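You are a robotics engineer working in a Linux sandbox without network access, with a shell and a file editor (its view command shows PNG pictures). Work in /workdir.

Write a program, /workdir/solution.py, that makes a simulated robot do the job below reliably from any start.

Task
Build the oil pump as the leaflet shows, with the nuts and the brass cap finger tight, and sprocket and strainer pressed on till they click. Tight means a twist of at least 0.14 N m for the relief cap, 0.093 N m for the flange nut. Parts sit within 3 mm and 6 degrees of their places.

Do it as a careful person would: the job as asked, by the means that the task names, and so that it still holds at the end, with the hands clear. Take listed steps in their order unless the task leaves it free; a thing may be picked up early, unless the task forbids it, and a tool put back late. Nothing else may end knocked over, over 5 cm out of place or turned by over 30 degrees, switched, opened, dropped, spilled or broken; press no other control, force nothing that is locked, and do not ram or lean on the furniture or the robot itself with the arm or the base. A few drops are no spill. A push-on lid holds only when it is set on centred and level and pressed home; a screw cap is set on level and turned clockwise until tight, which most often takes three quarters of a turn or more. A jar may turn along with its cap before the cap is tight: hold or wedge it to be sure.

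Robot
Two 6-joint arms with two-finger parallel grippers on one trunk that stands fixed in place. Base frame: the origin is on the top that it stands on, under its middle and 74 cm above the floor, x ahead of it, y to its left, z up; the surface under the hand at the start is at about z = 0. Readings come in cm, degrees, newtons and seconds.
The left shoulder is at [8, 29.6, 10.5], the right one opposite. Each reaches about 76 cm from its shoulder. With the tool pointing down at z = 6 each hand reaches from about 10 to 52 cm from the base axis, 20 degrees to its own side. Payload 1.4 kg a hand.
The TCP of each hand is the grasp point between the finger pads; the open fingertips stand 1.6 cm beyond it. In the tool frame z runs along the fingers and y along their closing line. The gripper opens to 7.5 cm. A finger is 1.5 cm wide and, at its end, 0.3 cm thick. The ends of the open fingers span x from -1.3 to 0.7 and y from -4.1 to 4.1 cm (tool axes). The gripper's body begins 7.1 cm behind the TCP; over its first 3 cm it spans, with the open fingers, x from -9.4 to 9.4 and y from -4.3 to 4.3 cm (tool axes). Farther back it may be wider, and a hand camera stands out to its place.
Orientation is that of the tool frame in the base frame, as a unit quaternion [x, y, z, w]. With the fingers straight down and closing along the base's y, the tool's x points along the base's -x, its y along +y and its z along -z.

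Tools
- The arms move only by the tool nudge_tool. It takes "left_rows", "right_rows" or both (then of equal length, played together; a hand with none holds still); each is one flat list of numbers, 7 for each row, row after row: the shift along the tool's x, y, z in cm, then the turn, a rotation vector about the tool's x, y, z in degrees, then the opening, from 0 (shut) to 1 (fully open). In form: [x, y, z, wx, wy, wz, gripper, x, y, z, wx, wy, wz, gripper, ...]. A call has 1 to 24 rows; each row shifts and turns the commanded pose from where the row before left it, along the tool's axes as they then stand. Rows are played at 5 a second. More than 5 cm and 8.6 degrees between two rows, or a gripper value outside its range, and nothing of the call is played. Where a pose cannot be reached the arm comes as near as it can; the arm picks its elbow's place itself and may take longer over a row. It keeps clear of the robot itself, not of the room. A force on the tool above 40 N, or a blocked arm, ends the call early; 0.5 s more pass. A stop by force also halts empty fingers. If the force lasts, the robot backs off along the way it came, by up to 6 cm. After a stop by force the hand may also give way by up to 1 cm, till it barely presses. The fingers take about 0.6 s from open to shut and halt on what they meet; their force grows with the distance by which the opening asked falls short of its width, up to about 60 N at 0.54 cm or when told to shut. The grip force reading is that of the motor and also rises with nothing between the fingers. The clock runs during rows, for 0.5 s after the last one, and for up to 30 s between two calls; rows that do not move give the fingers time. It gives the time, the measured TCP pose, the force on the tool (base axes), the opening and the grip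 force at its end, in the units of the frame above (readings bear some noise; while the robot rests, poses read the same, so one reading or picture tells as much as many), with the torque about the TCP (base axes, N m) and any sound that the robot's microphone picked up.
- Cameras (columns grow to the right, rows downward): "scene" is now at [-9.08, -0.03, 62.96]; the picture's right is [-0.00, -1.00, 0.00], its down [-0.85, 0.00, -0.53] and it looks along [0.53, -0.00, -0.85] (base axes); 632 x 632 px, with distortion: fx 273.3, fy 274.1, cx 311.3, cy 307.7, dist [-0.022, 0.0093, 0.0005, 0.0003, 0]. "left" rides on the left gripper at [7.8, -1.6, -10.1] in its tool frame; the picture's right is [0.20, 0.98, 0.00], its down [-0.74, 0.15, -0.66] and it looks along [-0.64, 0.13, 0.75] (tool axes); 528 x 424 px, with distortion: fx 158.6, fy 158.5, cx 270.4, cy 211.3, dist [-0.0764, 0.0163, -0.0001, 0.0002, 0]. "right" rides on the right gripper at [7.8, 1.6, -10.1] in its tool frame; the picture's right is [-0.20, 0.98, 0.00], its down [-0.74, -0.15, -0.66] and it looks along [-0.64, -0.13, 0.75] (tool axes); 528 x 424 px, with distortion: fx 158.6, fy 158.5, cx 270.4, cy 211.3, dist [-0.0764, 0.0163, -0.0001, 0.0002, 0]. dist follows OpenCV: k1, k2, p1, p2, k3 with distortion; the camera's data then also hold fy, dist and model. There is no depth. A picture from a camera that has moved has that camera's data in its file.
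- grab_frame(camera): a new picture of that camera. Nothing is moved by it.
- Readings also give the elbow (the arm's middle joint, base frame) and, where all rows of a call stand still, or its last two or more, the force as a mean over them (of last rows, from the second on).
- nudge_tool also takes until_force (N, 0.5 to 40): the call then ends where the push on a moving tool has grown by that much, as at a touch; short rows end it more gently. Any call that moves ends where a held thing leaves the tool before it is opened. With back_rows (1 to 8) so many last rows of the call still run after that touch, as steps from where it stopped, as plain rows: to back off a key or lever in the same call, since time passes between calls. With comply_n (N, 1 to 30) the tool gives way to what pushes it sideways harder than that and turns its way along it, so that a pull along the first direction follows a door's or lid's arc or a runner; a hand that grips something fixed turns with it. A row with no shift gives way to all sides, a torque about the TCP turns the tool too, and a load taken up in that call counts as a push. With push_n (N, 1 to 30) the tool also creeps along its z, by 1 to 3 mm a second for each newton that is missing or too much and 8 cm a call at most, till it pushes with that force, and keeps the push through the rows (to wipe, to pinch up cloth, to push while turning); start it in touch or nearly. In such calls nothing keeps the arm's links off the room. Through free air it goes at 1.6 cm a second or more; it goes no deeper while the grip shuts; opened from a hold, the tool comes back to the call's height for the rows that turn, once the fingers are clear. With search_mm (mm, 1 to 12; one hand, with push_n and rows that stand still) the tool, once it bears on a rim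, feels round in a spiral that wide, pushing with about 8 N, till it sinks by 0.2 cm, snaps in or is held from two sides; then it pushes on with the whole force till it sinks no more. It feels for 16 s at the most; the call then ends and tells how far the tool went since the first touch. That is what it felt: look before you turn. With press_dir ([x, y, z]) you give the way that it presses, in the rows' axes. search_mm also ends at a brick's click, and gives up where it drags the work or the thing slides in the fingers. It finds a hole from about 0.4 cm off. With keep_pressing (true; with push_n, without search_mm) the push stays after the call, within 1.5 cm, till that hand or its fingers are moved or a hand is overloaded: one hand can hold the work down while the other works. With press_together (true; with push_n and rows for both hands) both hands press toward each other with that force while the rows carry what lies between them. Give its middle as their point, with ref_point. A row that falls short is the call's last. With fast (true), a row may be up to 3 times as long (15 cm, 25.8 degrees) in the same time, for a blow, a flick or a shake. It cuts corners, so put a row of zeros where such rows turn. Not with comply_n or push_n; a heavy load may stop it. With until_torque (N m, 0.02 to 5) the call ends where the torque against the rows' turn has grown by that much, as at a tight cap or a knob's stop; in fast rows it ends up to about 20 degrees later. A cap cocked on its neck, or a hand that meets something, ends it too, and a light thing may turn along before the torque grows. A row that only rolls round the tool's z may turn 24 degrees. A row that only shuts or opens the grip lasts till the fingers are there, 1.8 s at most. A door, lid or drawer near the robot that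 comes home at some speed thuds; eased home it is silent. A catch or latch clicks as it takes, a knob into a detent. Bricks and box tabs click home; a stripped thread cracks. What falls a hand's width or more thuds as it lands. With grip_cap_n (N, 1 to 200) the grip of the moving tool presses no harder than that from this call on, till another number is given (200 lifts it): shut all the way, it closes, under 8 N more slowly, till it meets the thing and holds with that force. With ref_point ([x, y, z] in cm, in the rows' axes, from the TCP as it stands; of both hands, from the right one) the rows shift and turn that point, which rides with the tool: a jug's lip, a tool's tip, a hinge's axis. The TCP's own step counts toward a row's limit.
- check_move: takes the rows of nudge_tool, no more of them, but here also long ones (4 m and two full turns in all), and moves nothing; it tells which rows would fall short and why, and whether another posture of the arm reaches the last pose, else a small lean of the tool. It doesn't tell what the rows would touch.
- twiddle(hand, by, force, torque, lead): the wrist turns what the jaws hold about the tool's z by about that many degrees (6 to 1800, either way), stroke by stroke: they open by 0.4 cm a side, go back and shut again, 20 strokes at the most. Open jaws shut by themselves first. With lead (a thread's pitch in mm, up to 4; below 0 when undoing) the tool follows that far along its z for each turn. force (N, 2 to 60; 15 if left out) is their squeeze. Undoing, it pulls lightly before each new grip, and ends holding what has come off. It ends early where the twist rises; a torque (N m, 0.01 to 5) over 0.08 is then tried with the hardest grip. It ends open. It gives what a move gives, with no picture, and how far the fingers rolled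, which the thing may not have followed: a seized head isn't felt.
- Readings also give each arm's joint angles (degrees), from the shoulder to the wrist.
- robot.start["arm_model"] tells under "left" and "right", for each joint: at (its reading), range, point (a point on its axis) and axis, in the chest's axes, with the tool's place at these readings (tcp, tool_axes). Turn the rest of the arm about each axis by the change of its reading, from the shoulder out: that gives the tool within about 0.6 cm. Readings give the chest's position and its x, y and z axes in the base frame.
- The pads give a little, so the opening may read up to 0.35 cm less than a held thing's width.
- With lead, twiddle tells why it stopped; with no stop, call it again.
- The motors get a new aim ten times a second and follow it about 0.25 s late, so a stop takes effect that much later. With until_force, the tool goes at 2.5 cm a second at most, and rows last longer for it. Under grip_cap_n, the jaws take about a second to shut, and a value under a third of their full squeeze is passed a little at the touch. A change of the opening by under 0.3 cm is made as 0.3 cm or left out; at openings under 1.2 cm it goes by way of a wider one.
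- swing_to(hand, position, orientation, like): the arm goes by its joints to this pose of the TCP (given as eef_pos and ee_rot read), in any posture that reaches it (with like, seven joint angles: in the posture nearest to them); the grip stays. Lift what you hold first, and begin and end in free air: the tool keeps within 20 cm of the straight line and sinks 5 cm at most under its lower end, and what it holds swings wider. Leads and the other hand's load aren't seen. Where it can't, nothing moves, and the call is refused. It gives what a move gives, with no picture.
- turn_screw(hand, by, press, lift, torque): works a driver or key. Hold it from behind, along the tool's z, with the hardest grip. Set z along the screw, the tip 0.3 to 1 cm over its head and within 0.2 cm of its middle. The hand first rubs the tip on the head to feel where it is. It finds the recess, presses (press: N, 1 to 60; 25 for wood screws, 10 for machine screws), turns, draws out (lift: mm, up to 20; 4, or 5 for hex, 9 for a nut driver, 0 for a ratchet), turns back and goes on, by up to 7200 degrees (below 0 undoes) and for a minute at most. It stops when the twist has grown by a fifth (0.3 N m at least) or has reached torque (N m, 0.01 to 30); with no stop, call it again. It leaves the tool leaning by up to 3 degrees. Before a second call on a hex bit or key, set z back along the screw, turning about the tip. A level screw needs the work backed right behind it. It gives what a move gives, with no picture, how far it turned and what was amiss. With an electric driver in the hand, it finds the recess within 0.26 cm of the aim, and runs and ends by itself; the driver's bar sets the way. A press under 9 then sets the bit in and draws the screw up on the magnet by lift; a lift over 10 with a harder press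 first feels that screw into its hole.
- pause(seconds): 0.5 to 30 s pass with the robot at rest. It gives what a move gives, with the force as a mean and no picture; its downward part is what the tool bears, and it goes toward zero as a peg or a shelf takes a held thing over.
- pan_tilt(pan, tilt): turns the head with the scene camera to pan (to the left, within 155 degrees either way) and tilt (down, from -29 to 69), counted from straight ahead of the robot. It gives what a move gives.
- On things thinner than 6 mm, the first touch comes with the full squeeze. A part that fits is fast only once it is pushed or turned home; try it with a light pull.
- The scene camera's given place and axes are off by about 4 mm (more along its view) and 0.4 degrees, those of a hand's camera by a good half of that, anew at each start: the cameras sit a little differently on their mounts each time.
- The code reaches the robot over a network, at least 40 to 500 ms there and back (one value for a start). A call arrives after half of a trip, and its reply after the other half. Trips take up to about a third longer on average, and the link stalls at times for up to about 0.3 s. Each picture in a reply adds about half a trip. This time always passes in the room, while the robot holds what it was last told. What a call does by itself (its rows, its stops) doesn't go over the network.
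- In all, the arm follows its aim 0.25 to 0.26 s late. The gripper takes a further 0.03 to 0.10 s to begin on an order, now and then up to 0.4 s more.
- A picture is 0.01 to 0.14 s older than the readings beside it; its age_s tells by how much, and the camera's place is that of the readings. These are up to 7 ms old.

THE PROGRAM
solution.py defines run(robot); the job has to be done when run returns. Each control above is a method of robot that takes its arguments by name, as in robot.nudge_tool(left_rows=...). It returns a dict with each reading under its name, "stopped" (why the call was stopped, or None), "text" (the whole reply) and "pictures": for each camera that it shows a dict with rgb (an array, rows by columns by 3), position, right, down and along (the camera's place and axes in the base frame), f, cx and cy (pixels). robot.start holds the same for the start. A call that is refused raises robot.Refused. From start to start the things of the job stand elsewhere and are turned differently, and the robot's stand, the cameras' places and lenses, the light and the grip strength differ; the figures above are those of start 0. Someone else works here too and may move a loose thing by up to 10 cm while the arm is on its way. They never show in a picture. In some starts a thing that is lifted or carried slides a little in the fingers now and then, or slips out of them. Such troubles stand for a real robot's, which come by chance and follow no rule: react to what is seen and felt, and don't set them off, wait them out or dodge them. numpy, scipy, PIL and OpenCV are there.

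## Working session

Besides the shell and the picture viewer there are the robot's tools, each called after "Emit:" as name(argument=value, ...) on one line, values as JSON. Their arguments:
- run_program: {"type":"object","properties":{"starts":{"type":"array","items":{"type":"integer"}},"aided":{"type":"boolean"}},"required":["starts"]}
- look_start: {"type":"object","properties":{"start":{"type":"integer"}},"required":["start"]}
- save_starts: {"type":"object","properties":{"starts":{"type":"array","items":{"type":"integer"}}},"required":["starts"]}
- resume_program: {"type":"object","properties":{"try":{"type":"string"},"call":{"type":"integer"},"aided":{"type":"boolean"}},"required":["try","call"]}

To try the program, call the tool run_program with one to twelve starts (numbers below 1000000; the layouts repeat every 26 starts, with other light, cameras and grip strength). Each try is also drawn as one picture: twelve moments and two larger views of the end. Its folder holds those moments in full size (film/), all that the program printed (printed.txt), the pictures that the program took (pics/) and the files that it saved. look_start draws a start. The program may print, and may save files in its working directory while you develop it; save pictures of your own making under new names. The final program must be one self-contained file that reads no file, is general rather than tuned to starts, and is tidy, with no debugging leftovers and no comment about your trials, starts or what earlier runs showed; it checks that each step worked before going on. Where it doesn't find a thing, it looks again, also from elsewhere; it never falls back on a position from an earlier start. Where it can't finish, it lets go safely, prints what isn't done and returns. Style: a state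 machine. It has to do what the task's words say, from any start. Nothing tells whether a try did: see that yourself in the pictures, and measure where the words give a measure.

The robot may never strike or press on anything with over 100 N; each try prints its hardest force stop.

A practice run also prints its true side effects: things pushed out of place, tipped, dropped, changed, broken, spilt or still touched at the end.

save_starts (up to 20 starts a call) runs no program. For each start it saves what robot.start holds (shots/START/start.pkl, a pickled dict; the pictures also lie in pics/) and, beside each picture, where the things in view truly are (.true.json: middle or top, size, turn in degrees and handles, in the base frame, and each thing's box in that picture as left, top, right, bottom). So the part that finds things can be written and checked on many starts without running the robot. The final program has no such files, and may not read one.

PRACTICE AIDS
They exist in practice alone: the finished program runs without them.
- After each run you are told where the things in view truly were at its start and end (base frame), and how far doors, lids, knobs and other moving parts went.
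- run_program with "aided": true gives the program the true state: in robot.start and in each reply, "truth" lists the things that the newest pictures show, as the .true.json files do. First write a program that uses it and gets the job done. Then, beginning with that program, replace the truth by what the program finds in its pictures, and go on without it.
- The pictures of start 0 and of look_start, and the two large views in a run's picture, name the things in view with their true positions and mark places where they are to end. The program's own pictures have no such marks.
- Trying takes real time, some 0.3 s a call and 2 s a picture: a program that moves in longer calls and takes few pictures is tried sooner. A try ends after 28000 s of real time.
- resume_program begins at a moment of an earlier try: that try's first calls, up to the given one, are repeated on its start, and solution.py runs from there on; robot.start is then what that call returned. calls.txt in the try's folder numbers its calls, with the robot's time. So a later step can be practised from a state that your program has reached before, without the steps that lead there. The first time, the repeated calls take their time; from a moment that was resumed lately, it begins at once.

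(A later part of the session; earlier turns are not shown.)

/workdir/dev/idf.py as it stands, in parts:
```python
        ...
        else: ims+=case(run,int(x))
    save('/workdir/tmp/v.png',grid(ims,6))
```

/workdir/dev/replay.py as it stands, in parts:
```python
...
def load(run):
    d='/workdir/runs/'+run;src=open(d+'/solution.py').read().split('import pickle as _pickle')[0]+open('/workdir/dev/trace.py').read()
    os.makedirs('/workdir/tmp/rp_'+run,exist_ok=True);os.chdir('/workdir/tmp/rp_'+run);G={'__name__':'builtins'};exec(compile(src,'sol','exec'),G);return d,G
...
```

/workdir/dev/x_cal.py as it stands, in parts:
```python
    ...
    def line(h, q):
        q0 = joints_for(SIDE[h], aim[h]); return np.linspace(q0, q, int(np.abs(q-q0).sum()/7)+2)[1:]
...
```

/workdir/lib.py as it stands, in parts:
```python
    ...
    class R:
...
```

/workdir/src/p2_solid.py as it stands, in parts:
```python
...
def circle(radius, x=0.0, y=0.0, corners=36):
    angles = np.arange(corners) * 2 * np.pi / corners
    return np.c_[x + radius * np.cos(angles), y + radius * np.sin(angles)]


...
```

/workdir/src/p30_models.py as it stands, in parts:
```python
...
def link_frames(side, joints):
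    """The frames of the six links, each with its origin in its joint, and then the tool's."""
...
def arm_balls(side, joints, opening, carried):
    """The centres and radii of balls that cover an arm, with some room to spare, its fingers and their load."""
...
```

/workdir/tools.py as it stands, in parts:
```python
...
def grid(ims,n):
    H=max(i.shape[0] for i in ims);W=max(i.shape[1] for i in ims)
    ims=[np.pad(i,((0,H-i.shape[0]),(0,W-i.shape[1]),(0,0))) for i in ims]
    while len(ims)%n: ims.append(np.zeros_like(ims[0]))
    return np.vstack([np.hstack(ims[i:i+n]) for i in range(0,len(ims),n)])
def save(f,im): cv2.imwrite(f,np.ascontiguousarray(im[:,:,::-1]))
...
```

Emit:
run_program(starts=[5,12], aided=true)

```text
start 5: the program ran to its end; ended at 696 s after 6046 calls; force stops 0; side effects: none; picture: runs/025_start5/film.png
truly, at the start (base frame, cm): long shaft gear middle [24.0, 29.6, 3.7], turned -173.0 degrees; short shaft gear middle [34.3, 22.9, 2.4], turned -34.0 degrees; pump cover middle [17.2, -3.8, 1.1], turned -3.0 degrees; relief piston middle [38.8, -9.6, 2.1], turned 21.0 degrees; relief spring middle [31.5, -39.0, 1.3], turned 174.0 degrees; flange nut middle [26.3, -12.6, 0.6], turned -72.0 degrees; flange nut middle [20.4, -16.5, 0.6], turned -150.0 degrees; flange nut middle [20.4, -23.5, 0.6], turned 163.0 degrees; relief cap middle [21.9, -29.7, 1.5], turned 11.0 degrees; drive sprocket middle [32.1, 37.6, 0.7], turned 127.0 degrees; oil strainer middle [49.3, 26.2, 1.6], turned -147.0 degrees; leaflet middle [70.1, 6.9, 13.3], turned -87.0 degrees; engine oil bottle middle [73.0, -55.0, 10.2], turned -89.0 degrees
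truly, at the end (base frame, cm): long shaft gear middle [24.0, 29.6, 3.7], turned -173.0 degrees; short shaft gear middle [34.3, 22.9, 2.4], turned -34.0 degrees; pump cover middle [17.2, -3.8, 1.1], turned -3.0 degrees; relief piston middle [38.8, -9.6, 2.1], turned 21.0 degrees; relief spring middle [31.5, -39.0, 1.3], turned 174.0 degrees; flange nut middle [26.3, -12.6, 0.6], turned -72.0 degrees; flange nut middle [20.4, -16.5, 0.6], turned -150.0 degrees; flange nut middle [20.4, -23.5, 0.6], turned 163.0 degrees; relief cap middle [21.9, -29.7, 1.5], turned 11.0 degrees; drive sprocket middle [32.1, 37.6, 0.7], turned 127.0 degrees; oil strainer middle [49.3, 26.2, 1.6], turned -147.0 degrees
6040

start 12: the program ran to its end; ended at 865 s after 5113 calls; force stops 0; side effects: none; picture: runs/025_start12/film.png
truly, at the start (base frame, cm): long shaft gear middle [22.7, 36.6, 3.7], turned 77.0 degrees; short shaft gear middle [40.7, 18.1, 2.4], turned -125.0 degrees; pump cover middle [21.0, 19.6, 1.1], turned 51.0 degrees; relief piston middle [29.6, -4.9, 2.1], turned -158.0 degrees; relief spring middle [34.0, -37.9, 1.3], turned -53.0 degrees; flange nut middle [51.5, 0.8, 0.6], turned -133.0 degrees; flange nut middle [15.3, 1.6, 0.6], turned -58.0 degrees; flange nut middle [23.6, -14.2, 0.6], turned 127.0 degrees; relief cap middle [44.6, -34.5, 1.5], turned 13.0 degrees; drive sprocket middle [51.7, 25.8, 0.7], turned -80.0 degrees; oil strainer middle [21.4, -1.3, 1.6], turned -111.0 degrees; leaflet middle [68.4, -1.5, 13.3], turned -91.0 degrees; engine oil bottle middle [73.0, -55.0, 10.2], turned -89.0 degrees
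truly, at the end (base frame, cm): long shaft gear middle [22.7, 36.6, 3.7], turned 77.0 degrees; short shaft gear middle [40.7, 18.1, 2.4], turned -125.0 degrees; pump cover middle [21.0, 19.6, 1.1], turned 51.0 degrees; relief piston middle [29.6, -4.9, 2.1], turned -158.0 degrees; relief spring middle [34.0, -37.9, 1.3], turned -53.0 degrees; flange nut middle [51.5, 0.8, 0.6], turned -133.0 degrees; flange nut middle [15.3, 1.6, 0.6], turned -58.0 degrees; flange nut middle [23.6, -14.2, 0.6], turned 127.0 degrees; relief cap middle [44.6, -34.5, 1.5], turned 13.0 degrees; drive sprocket middle [51.7, 25.8, 0.7], turned -80.0 degrees; oil strainer middle [21.4, -1.3, 1.6], turned -111.0 degrees; leaflet middle [68.4, -1.5, 13.3], turned -91.0 degrees
5107
```

```bash
cd /workdir && cat > dev/guard.py <<'E'
import sys,re; sys.path.insert(0,'/workdir')
from lib import *
D=[d for s in (5,12) for d in pickle.load(open(f'runs/025_start{s}/self.pkl','rb'))]
Q=np.array([d[0] for d in D]);TX=[d[2] for d in D]
lab=np.array([0 if 'every row' in t else 2 if 'no clear' in t else 1 for t in TX]);other=np.array(['other arm' in t for t in TX])
short=np.array([float((re.findall(r'short by ([\d.]+)',t) or [0])[0]) for t in TX])
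TCP=link_frames(1,Q)[6][:,:3,3]
E
python3 - <<'E'
exec(open('dev/guard.py').read())
for t,n in Counter(re.sub(r'-?\d+\.?\d*','#',t)[42:150].split('; it does')[0] for t in TX).most_common(10): print(n,t)
import matplotlib; matplotlib.use('Agg'); import matplotlib.pyplot as plt
c,r=arm_balls(1,Q,2.5,np.zeros((0,4)));print(c.shape)
ok=lab==0
fig,ax=plt.subplots(1,4,figsize=(17,10))
for a,(lo,hi) in zip(ax,((0,2),(2,6),(6,12),(12,22))):
    P=c[ok][:,10:].reshape(-1,3);R=np.tile(r[10:],ok.sum());m=(P[:,2]>lo)&(P[:,2]<hi)
    im=np.zeros((900,500),np.uint8)
    for p,rr in zip(P[m],R[m]): cv2.circle(im,(int((p[0]+18)*10),int((p[1]+40)*10)),int(rr*10),255,-1)
    a.imshow(im,extent=(-18,32,-40,50),origin='lower',cmap='gray');a.set_title(f'{lo}-{hi}');a.set_xticks(range(-15,31,5));a.set_yticks(range(-40,51,5));a.grid(alpha=.4)
plt.tight_layout();plt.savefig('tmp/v.png',dpi=80)
E
```

```text
8165 
2014  the arm would meet the robot's body; short by # cm and # degrees; no clear posture reaches the last pose fr
520  the arm would meet the robot's body; short by # cm and # degrees; another posture of the arm reaches the la
430  the arm would meet the other arm; short by # cm and # degrees; no clear posture reaches the last pose from 
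12  the arm would meet the other arm; short by # cm and # degrees; another posture of the arm reaches the last 
4  joint # at its end (# is at the shoulder); short by # cm and # degrees; another posture of the arm reaches 
1  joint # at its end (# is at the shoulder); short by # cm and # degrees; no clear posture reaches the last p
1  joint #, # at its end (# is at the shoulder); short by # cm and # degrees; another posture of the arm reachTraceback (most recent call last):
  File "<stdin>", line 3, in <module>
ModuleNotFoundError: No module named 'matplotlib'
```

View /workdir/tmp/v.png

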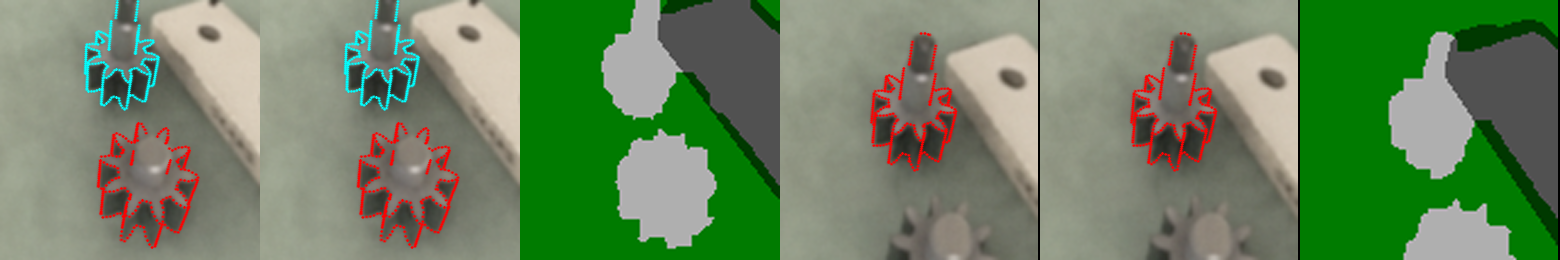

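```bash
cd /workdir && python3 - <<'E'
exec(open('dev/guard.py').read())
c,r=arm_balls(1,Q,2.5,np.zeros((0,4)));print(c.shape)
ok=lab==0;ims=[];S=8
def px(p): return int((p[0]+18)*S),int((50-p[1])*S)
def gridl(im):
    for x in range(-10,31,10): cv2.line(im,px((x,50)),px((x,-40)),(0,120,255));cv2.putText(im,str(x),px((x,48)),0,.4,(255,255,0))
    for y in range(-30,50,10): cv2.line(im,px((-18,y)),px((32,y)),(0,120,255));cv2.putText(im,str(y),px((-18,y)),0,.4,(255,255,0))
    return im
for lo,hi in ((0,2),(2,7),(7,22)):
    P=c[ok][:,10:].reshape(-1,3);R=np.tile(r[10:],ok.sum());m=(P[:,2]>lo)&(P[:,2]<hi)
    im=np.zeros((90*S,50*S,3),np.uint8)
    for p,rr in zip(P[m],R[m]): cv2.circle(im,px(p),int(rr*S),(200,200,200),-1)
    ims.append(gridl(im))
im=np.zeros((90*S,50*S,3),np.uint8)
for p,l,o in zip(TCP,lab,other): cv2.circle(im,px(p),1,[(0,150,0),(0,0,255),(255,0,0)][l] if not(o and l==2) else (255,255,0),-1)
ims.append(gridl(im));save('tmp/v.png',np.hstack(ims))
E
```

```text
(11147, 105, 3)
```

View /workdir/tmp/v.png

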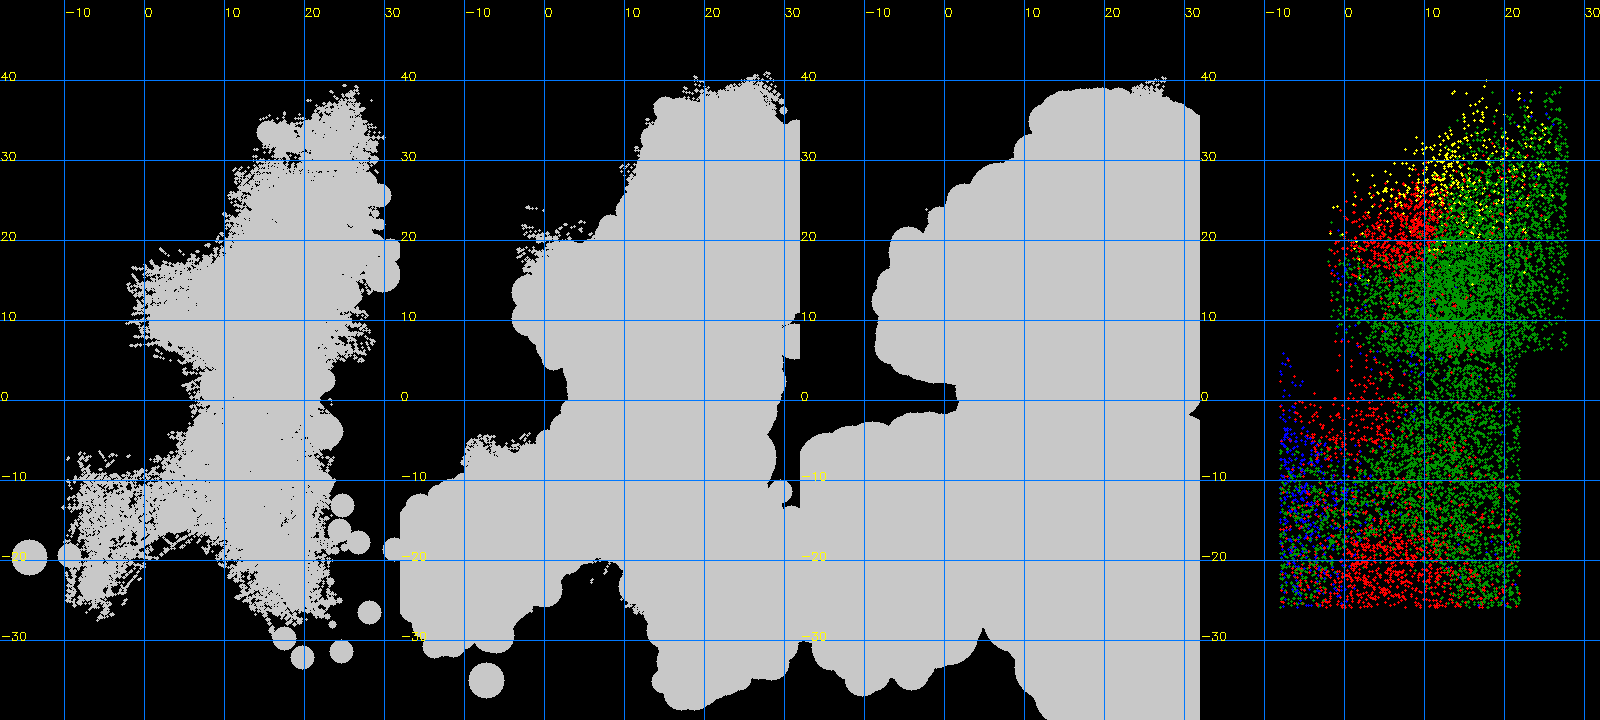

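```bash
cd /workdir && ls && wc -l src/*.py && cat src/p1_geom.py src/p30_models.py
```

```text
bak
dev
ed.py
lib.py
mk.sh
pics
runs
shots
solution.py
src
start0
tmp
tools.py
tr
    66 src/explore_base.py
   124 src/p1_geom.py
   167 src/p2_solid.py
   202 src/p30_models.py
   118 src/p35_kinds.py
   267 src/p4_view.py
   222 src/p5_find.py
   235 src/p6_arm.py
   106 src/p7_bench.py
   236 src/p8_plan.py
   147 src/p90_lookout.py
   281 src/p91_hands.py
   215 src/p92_job.py
    79 src/x_survey.py
  2465 total
import contextlib
import itertools
import math
from collections import Counter
from dataclasses import dataclass, field
from enum import Enum, auto
from functools import cached_property, lru_cache

import cv2
import numpy as np
from scipy import ndimage
from scipy.spatial import ConvexHull, cKDTree
from scipy.spatial.transform import Rotation


# ---------------------------------------------------------------------------
# Poses: 4 x 4 matrices, in centimetres and degrees
# ---------------------------------------------------------------------------

UP = np.array([0.0, 0.0, 1.0])


def shift(x, y=None, z=None):
    offset = np.asarray(x, float) if y is None else np.stack(np.broadcast_arrays(x, y, z), -1)
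    pose = np.tile(np.eye(4), offset.shape[:-1] + (1, 1))
    pose[..., :3, 3] = offset
    return pose


def turn(vector):
    """The pose that turns by a rotation vector."""
    pose = np.eye(4)
    pose[:3, :3] = cv2.Rodrigues(np.radians(np.asarray(vector, float)))[0]
    return pose


def turn_round(axis, angle):
    a, b = (axis + 1) % 3, (axis + 2) % 3
    pose = np.tile(np.eye(4), np.shape(angle) + (1, 1))
    pose[..., a, a] = pose[..., b, b] = np.cos(np.radians(angle))
    pose[..., b, a] = np.sin(np.radians(angle))
    pose[..., a, b] = -pose[..., b, a]
    return pose


def turn_x(angle):
    return turn_round(0, angle)


def turn_y(angle):
    return turn_round(1, angle)


def turn_z(angle):
    return turn_round(2, angle)


def turn_of(pose):
    """The rotation vector of a pose."""
    return Rotation.from_matrix(pose[..., :3, :3]).as_rotvec(degrees=True)


def turn_about(point, vector):
    return shift(point) @ turn(vector) @ shift(-np.asarray(point))


def inverse(pose):
    back = pose.copy()
    back[..., :3, :3] = np.swapaxes(pose[..., :3, :3], -1, -2)
    back[..., :3, 3:] = -back[..., :3, :3] @ pose[..., :3, 3:]
    return back


def apply(pose, points):
    """Carries a point or a row of points along with a pose, or with each of many."""
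    points = np.asarray(points, float)
    offset = pose[..., :3, 3] if points.ndim == 1 else pose[..., None, :3, 3]
    return points @ np.swapaxes(pose[..., :3, :3], -1, -2) + offset


def difference(a, b):
    """The shift and the turn, in the outer frame's axes, that take pose a to pose b."""
    return np.r_[b[:3, 3] - a[:3, 3], turn_of(b @ inverse(a))]


def straying(a, b):
    """The shift and the turn, in the axes of pose a, that take it to pose b."""
    return difference(np.eye(4), inverse(a) @ b)


def moved(pose, step):
    return shift(step[:3]) @ turn_about(pose[:3, 3], step[3:]) @ pose


def length(vector):
    return float(np.linalg.norm(vector))


def unit(vectors):
    vectors = np.asarray(vectors, float)
    return vectors / (np.linalg.norm(vectors, axis=-1, keepdims=True) + 1e-12)


def wrap(angle, period=360.0):
    return (angle + period / 2) % period - period / 2


def bearing(vector):
    return math.degrees(math.atan2(vector[1], vector[0]))


def turn_between(a, b):
    """The shortest rotation vector that takes direction a to direction b."""
    axis = np.cross(a, b)
    return unit(axis) * math.degrees(math.atan2(length(axis), np.dot(a, b)))


def tilt_of(pose):
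    return np.degrees(np.arccos(np.clip(pose[..., 2, 2], -1, 1)))


def combinations(*axes):
    """Each combination of the axes' values, as one flat array for each axis."""
    return [column.ravel() for column in np.meshgrid(*axes, indexing="ij")]
# ---------------------------------------------------------------------------
# The pump. Its frame lies on the bench under the middle between the gears, with
# x toward the relief valve; each part's frame lies at its foot, on its axis.
# ---------------------------------------------------------------------------

WORKPLACE, BENCH_TOP = np.array([56.0, 35.0]), np.array([66.0, 41.0])
SHAFTS = ((-1.6, 0.0), (1.6, 0.0))
STUDS = ((-5.2, 0.0), (2.4, 3.5), (2.4, -3.5))
VALVE = (7.2, 0.0)
PORT = (-2.4, 6.0)
PLATE_SIZE, PLATE_MIDDLE = (19.6, 15.0), (1.0, 1.32)
PLATE_TOP, POCKET_FLOOR, BODY_TOP, VALVE_TOP, STUD_TOP = 0.77, 2.58, 4.8, 5.57, 6.95
COVER_PLATE = 0.8


def body_outline(inset):
    return hull(*(circle(radius - inset, x, y) for radius, x, y in (
        (1.27, -5.24, 0), (1.49, 2.38, -3.28), (1.76, 7.14, 0.02), (1.7, -2.35, 5.92), (1.39, -2.5, -2.29))))


PLATE_LAYERS = [
    Layer(rectangle(*PLATE_SIZE, *PLATE_MIDDLE), 0, PLATE_TOP - 0.13, shows=(FAINT, FAINT, HIDDEN)),
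    Layer(rectangle(*np.subtract(PLATE_SIZE, 0.15), *PLATE_MIDDLE), PLATE_TOP - 0.13, PLATE_TOP,
          shows=(HIDDEN, FAINT, HIDDEN))]
METAL_LAYERS = [
    *(Layer(circle(0.72, PLATE_MIDDLE[0] + x, PLATE_MIDDLE[1] + y), PLATE_TOP, PLATE_TOP + 0.12,
            shows=(CLEAR, FAINT, HIDDEN)) for x in (-8.6, 8.6) for y in (-6.3, 6.3)),
    *(Layer(circle(0.55, PLATE_MIDDLE[0] + x, PLATE_MIDDLE[1] + y), PLATE_TOP + 0.12, PLATE_TOP + 0.55,
            shows=(HIDDEN, HIDDEN, HIDDEN)) for x in (-8.6, 8.6) for y in (-6.3, 6.3)),
    Layer(body_outline(0), PLATE_TOP, BODY_TOP - 0.07, shows=(HIDDEN, CLEAR, HIDDEN)),
    Layer(body_outline(0.07), BODY_TOP - 0.07, BODY_TOP, shows=(HIDDEN, FAINT, HIDDEN)),
    Layer(circle(1.0, *VALVE), BODY_TOP, VALVE_TOP, shows=(CLEAR, FAINT, FAINT)),
    *(Layer(circle(0.38, *stud), BODY_TOP, STUD_TOP, shows=(CLEAR, FAINT, FAINT)) for stud in STUDS),
    *(bore(circle(1.99, *shaft), POCKET_FLOOR, BODY_TOP) for shaft in SHAFTS),
    *(bore(circle(0.73, *shaft), PLATE_TOP, POCKET_FLOOR) for shaft in SHAFTS),
    bore(circle(0.71, *VALVE), 1.0, VALVE_TOP),
    bore(circle(0.815, *PORT), 1.0, BODY_TOP)]
BODY = Solid(PLATE_LAYERS + METAL_LAYERS, 0.25)
BODY_BUT_BLUE = Solid([Layer(rectangle(5.2, 0.8, 0, -5.6), PLATE_TOP - 0.1, PLATE_TOP), *METAL_LAYERS], 5)

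GEAR_WHEEL = Layer(toothed(10, ((1.2, 0.21), (1.55, 0.2), (1.91, 0.07))), 1.42, 3.58, shows=(CLEAR, CLEAR, FAINT))
GEAR_FOOT = turned(((0, 0.58), (0.12, 0.7), (1.42, 0.7)))
LONG_GEAR = Solid([*GEAR_FOOT, GEAR_WHEEL,
                   *turned(((3.58, 0.7), (5.7, 0.7), (5.8, 0.6), (5.8, 0.49), (7.28, 0.49), (7.4, 0.37)))])
SHORT_GEAR = Solid([*GEAR_FOOT, GEAR_WHEEL, *turned(((3.58, 0.7), (4.68, 0.7), (4.8, 0.58)))])
COVER = Solid([
    Layer(hull(*(circle(1.07, *stud) for stud in STUDS), *(circle(2.55, *shaft) for shaft in SHAFTS)), 0, COVER_PLATE),
    Layer(hull(*(circle(1.16, *shaft) for shaft in SHAFTS)), COVER_PLATE, 2.2, shows=(FAINT, CLEAR, FAINT)),
    *(bore(circle(0.47, *stud), 0, COVER_PLATE) for stud in STUDS),
    *(bore(circle(0.74, *shaft), 0, 2.2) for shaft in SHAFTS)], 0.2)
NUT = Solid([*turned(((0, 0.85), (0.1, 0.85), (0.26, 0.72))),
             Layer(circle(0.745, corners=6), 0.26, 1.05, shows=(CLEAR, CLEAR, FAINT)), bore(circle(0.41), 0, 1.05)], 0.1)
PISTON = Solid(turned(((0, 0.58), (0.1, 0.68), (1.9, 0.68), (1.96, 0.62), (1.96, 0.3), (4.1, 0.3), (4.2, 0.2))), 0.1,
               band=(0.77, 0.96, 0.68))
SPRING = Solid([*turned(((0, 0.6), (2.6, 0.6))), bore(circle(0.44), 0.01, 2.6)], 0.1)
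CAP = Solid([Layer(circle(1.52, corners=6), 0, 2.83, shows=(CLEAR, FAINT, CLEAR)),
             Layer(circle(1.52, corners=6), 2.83, 2.9, circle(1.43, corners=6), shows=(FAINT, FAINT, FAINT)),
             bore(circle(1.03), 0, 2.6)])
SPROCKET = Solid([Layer(toothed(18, ((2.33, 0.255), (2.7, 0.055))), 0, 0.38, shows=(FAINT, CLEAR, HIDDEN)),
                  Layer(circle(1.08), 0.38, 1.4), bore(circle(0.55), 0, 1.4)])
STRAINER = Solid(turned(((0, 0.66), (0.15, 0.81), (1.5, 0.81), (1.5, 1.08), (1.75, 1.08), (1.75, 0.81), (5.47, 0.81),
                         (6.5, 2.4), (7.4, 2.4))))

LARGE_RACK = Solid([Layer(rectangle(17.0, 5.66), 0, 1.6, shows=(FAINT, CLEAR, FAINT)),
                    Layer(rectangle(20.6, 2.4), 0, 0.3, shows=(HIDDEN, HIDDEN, HIDDEN)),
                    *(bore(circle(0.75, x), 0.3, 1.6) for x in (-5.7, 0, 5.7))], 0.3)
SMALL_RACK = Solid([Layer(rectangle(11.0, 4.0), 0, 1.3, shows=(FAINT, CLEAR, FAINT)),
                    Layer(rectangle(14.6, 2.4), 0, 0.3, shows=(HIDDEN, HIDDEN, HIDDEN)),
                    *(bore(circle(0.7, x), 0.3, 1.3) for x in (-2.7, 2.7))], 0.3)
LEAFLET_SHEET = Layer(rectangle(42.2, 0.35), 0, 26.1, rectangle(42.2, 0.35, 0, 15), shows=(FAINT, FAINT, FAINT))
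LEAFLET = Solid([LEAFLET_SHEET,
                 Layer(rectangle(41.6, 19, 0, 9.6), 0, 24, rectangle(30, 0.3, 0, 14.1), shows=(HIDDEN, HIDDEN, HIDDEN))], 0.6)
BACK_WALL = Solid([Layer(rectangle(140, 4, 0, 42), 0, 80),
                   *(Layer(rectangle(16, 12, x, 34), 0, 24) for x in (-62, 62))], 5)


# ---------------------------------------------------------------------------
# The arms' build
# ---------------------------------------------------------------------------

SIDE = {"right": 1, "left": -1}
JOINT_AXES = (2, 1, 1, 1, 0, 2)
JOINT_LEAST = np.array([-148.0, -88, 2, -88, 2, -118])
JOINT_MOST = np.array([173.0, 118, 175, 88, 178, 118])
SHOULDER_OUT, UPPER_ARM, FOREARM, ELBOW_KINK, WRIST = 2.0, 26.4, 25.22, 13.76, 7.4
WRIST_TO_TOOL = np.array([4.4, 0.0, 16.63])
FULL_OPENING = 7.5
DRAWN_IN = np.array([0.0, -35, 100, 70, 90, 0])
PARKED = np.array([0.0, -35, 100, 50, 90, 0])
UPPER_ARM_BALLS, LINK_BALLS = 4, 13
POINTING_DOWN = turn_y(180)
# Cross-sections of a finger in the tool frame: z, back and front in x, inner and outer face in y.
FINGER = ((-4.81, -5.87, 0.65, 0.286, 2.244), (-1.25, -3.02, 0.65, 0.11, 0.761),
          (1.27, -0.60, 0.65, -0.013, 0.311), (1.374, -0.16, 0.50, -0.018, 0.15))
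POLE = Solid([Layer(rectangle(6, 6), 3, 66, rectangle(18, 8, -6))], 5)
POLE_FOOT = Solid([Layer(rectangle(10, 10), 0, 3)], 5)
ARM_FOOT = Solid([Layer(rectangle(8, 21), 0, 1.5), Layer(circle(6, corners=12), 1.5, 12)], 5)


@lru_cache(maxsize=64)
def fingers(opening):
    layers = []
    for side in (-1, 1):
        rings = [rectangle(front - back, outer - inner, (front + back) / 2, side * (opening + inner + outer) / 2)
                 for _, back, front, inner, outer in FINGER]
        layers += [Layer(rings[k], FINGER[k][0], FINGER[k + 1][0], rings[k + 1],
                         shows=(HIDDEN, FAINT if k == 2 else HIDDEN, FAINT)) for k in range(3)]
    return Solid(layers)


def arm_root(side):
    return np.array([6.0, -30.0 * side, 10.5])


def camera_mount(side):
    """Where a hand's camera is meant to sit in the tool frame."""
    right, along = unit((-0.203 * side, 0.979, 0)), unit((-0.643, -0.1333 * side, 0.7543))
    mount = shift(7.8, 1.6 * side, -10.1)
    mount[:3, :3] = Rotation.from_matrix(np.c_[right, np.cross(along, right), along]).as_matrix()
    return mount


def link_frames(side, joints):
    """The frames of the six links, each with its origin in its joint, and then the tool's."""
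    q = np.moveaxis(np.asarray(joints, float), -1, 0)
    steps = (shift(arm_root(side)) @ turn_z(side * q[0]),
             shift(SHOULDER_OUT, 0, 0) @ turn_y(q[1]),
             shift(0, 0, UPPER_ARM) @ turn_y(q[2] - ELBOW_KINK),
             shift(0, 0, FOREARM) @ turn_y(q[3] + ELBOW_KINK),
             shift(0, 0, WRIST) @ turn_x(side * (q[4] - 90)),
             turn_z(side * q[5]),
             shift(WRIST_TO_TOOL))
    return list(itertools.accumulate(steps, np.matmul))


def joint_motions(side, joints, point):
    """How a point of the tool shifts (cm) and the tool turns for a radian of each joint: one row a joint."""
    frames = link_frames(side, joints)
    axes = np.stack([frame[..., :3, axis] * (1 if axis == 1 else side) for frame, axis in zip(frames, JOINT_AXES)], -2)
    levers = np.stack([apply(frames[6], point) - frame[..., :3, 3] for frame in frames[:6]], -2)
    return np.concatenate([np.cross(axes, levers), axes], -1)


def joints_for(side, tool):
    """The joint angles for a tool pose, or for each of many; NaN where the arm is too short."""
    x, y, z = np.moveaxis(apply(tool, -WRIST_TO_TOOL) - arm_root(side), -1, 0)
    swing = np.arctan2(y, x)
    hand = turn_z(-np.degrees(swing)) @ tool
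    pitch = np.arctan2(hand[..., 0, 2], hand[..., 2, 2]) % (2 * np.pi)
    out, up = np.hypot(x, y) - SHOULDER_OUT - WRIST * np.sin(pitch), z - WRIST * np.cos(pitch)
    cosine = (out ** 2 + up ** 2 - UPPER_ARM ** 2 - FOREARM ** 2) / (2 * UPPER_ARM * FOREARM)
    bend = np.arccos(np.where(np.abs(cosine) < 1, cosine, np.nan))
    shoulder = np.arctan2(out, up) - np.arctan2(FOREARM * np.sin(bend), UPPER_ARM + FOREARM * cosine)
    elbow = bend + np.radians(ELBOW_KINK)
    yaw = np.pi / 2 - side * np.arcsin(np.clip(hand[..., 1, 2], -1, 1))
    roll = np.arctan2(hand[..., 1, 0], hand[..., 1, 1])
    return np.degrees(np.stack([side * swing, shoulder, elbow, pitch - shoulder - elbow, yaw, side * roll], -1))


def balls_along(start, end, radius, number):
    return np.c_[np.linspace(start, end, number), np.full(number, radius)]


@lru_cache(maxsize=64)
def finger_balls(opening):
    """Balls (x, y, z, radius) that cover the fingers, in the tool frame."""
    balls = []
    for z, number in ((1.38, 3), (0.85, 4), (0.1, 4), (-0.7, 5), (-1.6, 5), (-2.7, 4), (-3.9, 4)):
        back, front, inner, outer = (np.interp(z, *np.array(FINGER).T[[0, k]]) for k in (1, 2, 3, 4))
        radius = max((outer - inner) / 2, 0.17)
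        for y in np.array([-1, 1]) * (opening / 2 + inner + radius):
            balls.append(balls_along((back + radius, y, z), (front - radius, y, z), radius, number))
    return np.vstack(balls)


@lru_cache(maxsize=64)
def hand_balls(side, opening):
    """Balls that cover the gripper's body and the camera, in the tool frame."""
    slides = [balls_along((-9.0, y, -5.7), (-0.4, y, -5.7), 1.3, 6) for y in (-opening / 2 - 1.2, opening / 2 + 1.2)]
    housing = [balls_along((-8.4, y, -7.8), (-0.9, y, -7.8), 2.0, 4) for y in (-2.8, 0, 2.8)]
    camera = camera_mount(side)[:3, 3]
    return np.vstack([*slides, *housing, balls_along((-4.4, 0, -11), (-4.4, 0, -18), 3.8, 3), [(-8, 0, -10.5, 2.5)],
                      balls_along((0, 0, -14), camera, 1.2, 5), [(*(camera + (0.4, 0, -0.5)), 2.0)]])


def arm_balls(side, joints, opening, carried):
    """The centres and radii of balls that cover an arm, with some room to spare, its fingers and their load."""
    frames = link_frames(side, joints)
    links = ((frames[1], balls_along((0, 0, 8), (0, 0, UPPER_ARM), 5.0, UPPER_ARM_BALLS)),
             (frames[2] @ turn_y(ELBOW_KINK), balls_along((-6, 0, 0), (-6, 0, 24.5), 4.2, 6)),
             (frames[3], balls_along((0, 0, WRIST), (-7, 0, WRIST), 4.0, 3)),
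             (frames[6], hand_balls(side, round(opening, 1)) + (0, 0, 0, 0.3)),
             (frames[6], finger_balls(round(opening, 1))),
             (frames[6], carried))
    return (np.concatenate([apply(frame, balls[:, :3]) for frame, balls in links], -2),
            np.concatenate([balls[:, 3] for _, balls in links]))


def ease(joints):
    """How many degrees the joints are from the nearest end of their range, or from a stretched elbow."""
    spare = np.minimum(joints - JOINT_LEAST - (0, 0, 28, 0, 0, 0), JOINT_MOST - joints).min(-1)
    return np.nan_to_num(spare, nan=-99.0)
```

```bash
cd /workdir && cat src/p6_arm.py
```

```text
# ---------------------------------------------------------------------------
# An arm. Its readings come from its motors, so it learns how far the hand lies
# off them from the pictures that its camera takes of the pump body.
# ---------------------------------------------------------------------------

class Setback(Exception):
    """A step did not work out."""


class NoWay(Setback):
    """An arm cannot get to where it should go."""


class Tightened(Setback):
    """A turning hand was stopped by the twist that it met."""


ROW_SHIFT, ROW_TURN, ROWS_IN_CALL = 4.0, 8.0, 24
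HAND_MIDDLE = (-4.4, 0.0, -11.0)
SAG = np.array([0, 0.011, 0, 0.038, 0.06, 0])
SLACK = np.array([0.12, 0, 0, 0, 0.03, 0.065])
DRAG = np.array([0.1, 0.25, 0.15, 0.12, 0.12, 0.1])
JOINT_STIFFNESS = np.radians([80, 80, 80, 10, 10, 10])
# The errors: of the six joints' zeros, of the root's place and tilt, and of the hand in the present posture.
ZEROS, ROOT, POSTURE = slice(0, 6), slice(6, 11), slice(11, 17)
ERROR_MEAN = np.r_[np.zeros(6), 0, 0, -0.35, 0, -0.8, np.zeros(6)]
ERROR_SPREAD = np.r_[1.2, 0.6, 0.9, 2.0, 1.8, 2.6, 1.0, 0.6, 0.2, 0.25, 0.3, 0.05, 0.05, 0.05, 0.2, 0.2, 0.2]


class Arm:
    def __init__(self, robot, readings, name):
        self.robot, self.readings, self.name, self.side = robot, readings, name, SIDE[name]
        self.mount = camera_mount(self.side)
        self.errors, self.doubt = ERROR_MEAN.copy(), covariance(ERROR_SPREAD)
        self.slack, self.drag = np.zeros(6), np.zeros(6)
        self.aim = self.joints
        self.opening = FULL_OPENING
        self.load = None
        self.heard_click = False
        self.knows_aim = False

    @property
    def joints(self):
        tool = shift(self.readings[self.name + "_eef_pos"])
        tool[:3, :3] = Rotation.from_quat(self.readings[self.name + "_ee_rot"]).as_matrix()
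        solved = joints_for(self.side, tool)
        read = np.delete(self.readings[self.name + "_joint angles"], 2)
        return solved if np.abs(solved - read).max() < 3 else read

    @property
    def width(self):
        return self.readings[self.name + "_grip_width"]

    @property
    def pose(self):
        return self.pose_at(self.joints + self.slack)

    @property
    def goal(self):
        return self.pose_at(self.aim + self.slack)

    @property
    def load_pose(self):
        return self.pose @ self.load.pose

    @property
    def is_parked(self):
        return length(self.aim - PARKED) < 1

    def _frames(self, errors):
        root = errors[ROOT]
        return (shift(root[:3]) @ turn_about(arm_root(self.side), (*root[3:], 0)),
                shift(errors[POSTURE][:3]) @ turn(errors[POSTURE][3:]))

    def _sag(self, joints):
        return -SAG * joint_motions(self.side, joints, HAND_MIDDLE)[..., 2]

    def pose_at(self, joints, errors=None):
        """Where the tool truly is at these motor angles."""
        errors = self.errors if errors is None else errors
        root, hand = self._frames(errors)
        return root @ link_frames(self.side, joints + errors[ZEROS] + self._sag(joints))[6] @ hand

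    def joints_at(self, pose):
        """The motor angles that truly bring the tool to a pose, or to each of many."""
        root, hand = self._frames(self.errors)
        joints = joints_for(self.side, inverse(root) @ pose @ inverse(hand)) - self.errors[ZEROS]
        return joints - self._sag(joints)

    def balls_at(self, joints, opening, load=None):
        carried = np.zeros((0, 4)) if load is None else load.balls()
        centres, radii = arm_balls(self.side, joints + self.errors[ZEROS] + self._sag(joints), opening, carried)
        return apply(self._frames(self.errors)[0], centres), radii

    def follow(self, waypoints, pace=ROW_SHIFT, **options):
        """Moves through motor angles, by at most pace cm a row."""
        path = [self.aim]
        for waypoint in np.clip(waypoints, JOINT_LEAST, JOINT_MOST):
            if np.isnan(waypoint).any():
                raise Setback(f"the {self.name} arm is too short")
            poses = link_frames(self.side, np.linspace(path[-1], waypoint, 9))[6]
            steps = inverse(poses[:-1]) @ poses[1:]
            size = max(np.linalg.norm(steps[:, :3, 3], axis=1).max() / pace,
                       np.linalg.norm(turn_of(steps), axis=1).max() / (ROW_TURN * (3 if "fast" in options else 1)))
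            path.extend(np.linspace(path[-1], waypoint, int(8 * size) + 2)[1:])
        for first in range(0, len(path) - 1, ROWS_IN_CALL):
            self._play(np.array(path[first:first + ROWS_IN_CALL + 1]), options)

    def _play(self, path, options):
        poses = link_frames(self.side, path)[6]
        steps = inverse(poses[:-1]) @ poses[1:]
        rows = np.c_[steps[:, :3, 3], turn_of(steps), np.full(len(steps), self.opening / FULL_OPENING)]
        before = self.joints
        reply = self.robot.nudge_tool(**{self.name + "_rows": rows.ravel().tolist()}, **options)
        self.readings.update(reply)
        after = self.joints
        passed = np.where(np.abs(path[1:] - path[-1]) > 0.6, path[1:], after)
        for change in np.diff(np.vstack([before, passed, after]), axis=0):
            self.slack = np.clip(self.slack - change, -SLACK, SLACK)
        for change in np.diff(path, axis=0):
            self.drag = np.clip(self.drag + change, -DRAG, DRAG)
        self._forget_posture(np.abs(after - before).sum())
        self.heard_click |= any(sound in str(reply.get("heard")) for sound in ("snap", "click"))
        fell_short = "out of reach" in reply["text"]
        self.knows_aim &= not (reply["stopped"] or fell_short)
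        self.aim = after if reply["stopped"] or fell_short else path[-1]
        if "torque grew" in str(reply["stopped"]):
            raise Tightened
        if reply["stopped"] or fell_short:
            raise Setback(f"the {self.name} arm: {reply['stopped'] or 'a move fell short'}")

    def renew_aim(self):
        """Gives the motors a known aim; rows only change it, and a move that is cut short leaves it in doubt."""
        tool = link_frames(self.side, self.aim)[6]
        with contextlib.suppress(self.robot.Refused):
            self.readings.update(self.robot.swing_to(
                hand=self.name, position=tool[:3, 3].tolist(), like=list(self.readings[self.name + "_joint angles"]),
                orientation=Rotation.from_matrix(tool[:3, :3]).as_quat().tolist()))
            self.knows_aim = True

    def _forget_posture(self, travel):
        kept = np.ones(len(self.errors))
        kept[POSTURE] = math.exp(-0.1 - travel / 60)
        self.errors = self.errors * kept
        self.doubt = self.doubt * np.outer(kept, kept) + covariance(ERROR_SPREAD * np.sqrt(1 - kept ** 2))

    def move(self, *poses, pace=ROW_SHIFT, **options):
        """Moves the tool's goal through poses along straight lines."""
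        line = [self.goal]
        for pose in poses:
            start, step = line[-1], difference(line[-1], pose)
            number = int(max(length(step[:3]) / pace, length(step[3:]) / (3 * ROW_TURN)) * 1.03) + 1
            line += [moved(start, step * (k + 1) / number) for k in range(number)]
        self.follow(self.joints_at(np.array(line[1:])) - self.slack, pace, **options)

    def settle(self, pose, within=0.05, tries=5, point=(0, 0, 0)):
        """Corrects for the joints' friction till a point of the tool is where the pose puts it."""
        for _ in range(tries):
            miss = apply(pose, point) - apply(self.pose, point)
            if length(miss * (1, 1, 0.5)) < within and length(difference(self.pose, pose)[3:]) < 1.0:
                return
            wanted = self.joints_at(pose)
            needed = wanted - self.joints - self.slack
            wanted += np.where(np.abs(needed) > 0.04, np.sign(needed) * (SLACK + DRAG), self.drag - self.slack)
            self.follow([wanted + 0.85 * np.clip(self.aim - self.joints - self.drag, -2, 2)])

    def bear_down(self, point, force):
        """Aims the motors so that a point of the tool, which rests on something, presses straight down."""
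        joints = self.joints
        torques = -force * joint_motions(self.side, joints, point)[:, 2] / 100
        self.follow([joints + torques / JOINT_STIFFNESS], 0.6)

    def relax(self):
        self.follow([self.joints])

    def set_opening(self, opening, **options):
        self.opening = float(np.clip(opening, 0, FULL_OPENING))
        self.follow([self.aim], **options)

    def _picture(self):
        view = View(self.robot.grab_frame(camera=self.name)["pictures"][self.name])
        view.pose = self.mount
        view.usable[int(view.centre[1] + 0.3 * view.focal[1]):] = 0
        return view

    def look(self):
        """A picture from the hand's camera, with the hand's own parts left out."""
        view = self._picture()
        for layer, _ in fingers(round(self.width, 1)).layers:
            corners = np.vstack(layer.rings())
            if layer.low == FINGER[0][0]:
                corners = np.r_[corners, corners - (0, 0, 1.7)]
            cv2.fillConvexPoly(view.usable, cv2.convexHull(np.round(view.project(corners)).astype(np.int32)), 0)
        view.usable = cv2.erode(view.usable, np.ones((3, 3), np.uint8))
        view.pose = self.pose @ self.mount
        return view

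    def find_camera(self):
        """Finds how the camera sits on the hand from pictures of the fingers."""
        views, shapes = [], []
        for opening in (FULL_OPENING, 1.2, 3.4):
            self.set_opening(opening)
            views.append(self._picture())
            shapes.append(fingers(round(self.width, 2)))
        found = fit(shapes, np.eye(4), views, (0.17, 0.17, 0.17, 0.12, 0.12, 0.12), shift(views[0].eye),
                    reaches=(6, 5, 3, 2, 1.5, 1.5))
        if found.support > 0.4:
            self.mount = inverse(found.pose) @ self.mount

    def _slopes(self, frame):
        """How a thing would seem to stray, along and about a frame's axes, with each of the errors."""
        joints, tool = self.joints + self.slack, self.pose
        return np.column_stack([straying(frame, tool @ inverse(self.pose_at(joints, self.errors + 0.01 * nudge)) @ frame)
                                for nudge in np.eye(len(self.errors))]) / 0.01

    def doubt_about(self, frame):
        """The covariance with which a thing in a frame may seem to stray, for all that the arm knows."""
        slopes = self._slopes(frame)
        return slopes @ self.doubt @ slopes.T

    def take_bearings(self, view, body, others=()):
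        """Learns from where the pump body shows in a fresh view, and corrects the view's pose."""
        tool, slopes = self.pose, self._slopes(body)
        doubt = slopes @ self.doubt @ slopes.T
        found = fit(BODY, body, [view], doubt, body, others)
        if found.support < 0.62 or np.trace(doubt[:3, :3]) > 0.1:
            found = max(found, best_fit(BODY, [body], view, doubt, body, others), key=lambda one: one.support)
        if found.support < 0.5 or found.count < 80:
            return False
        gain = self.doubt @ slopes.T @ np.linalg.inv(doubt)
        self.errors = self.errors + gain @ straying(body, found.pose)
        self.doubt = self.doubt - gain @ (doubt - found.doubt) @ gain.T
        self.errors += gain @ (straying(body, found.pose) - straying(body, tool @ inverse(self.pose) @ body))
        view.pose = self.pose @ self.mount
        return True
```

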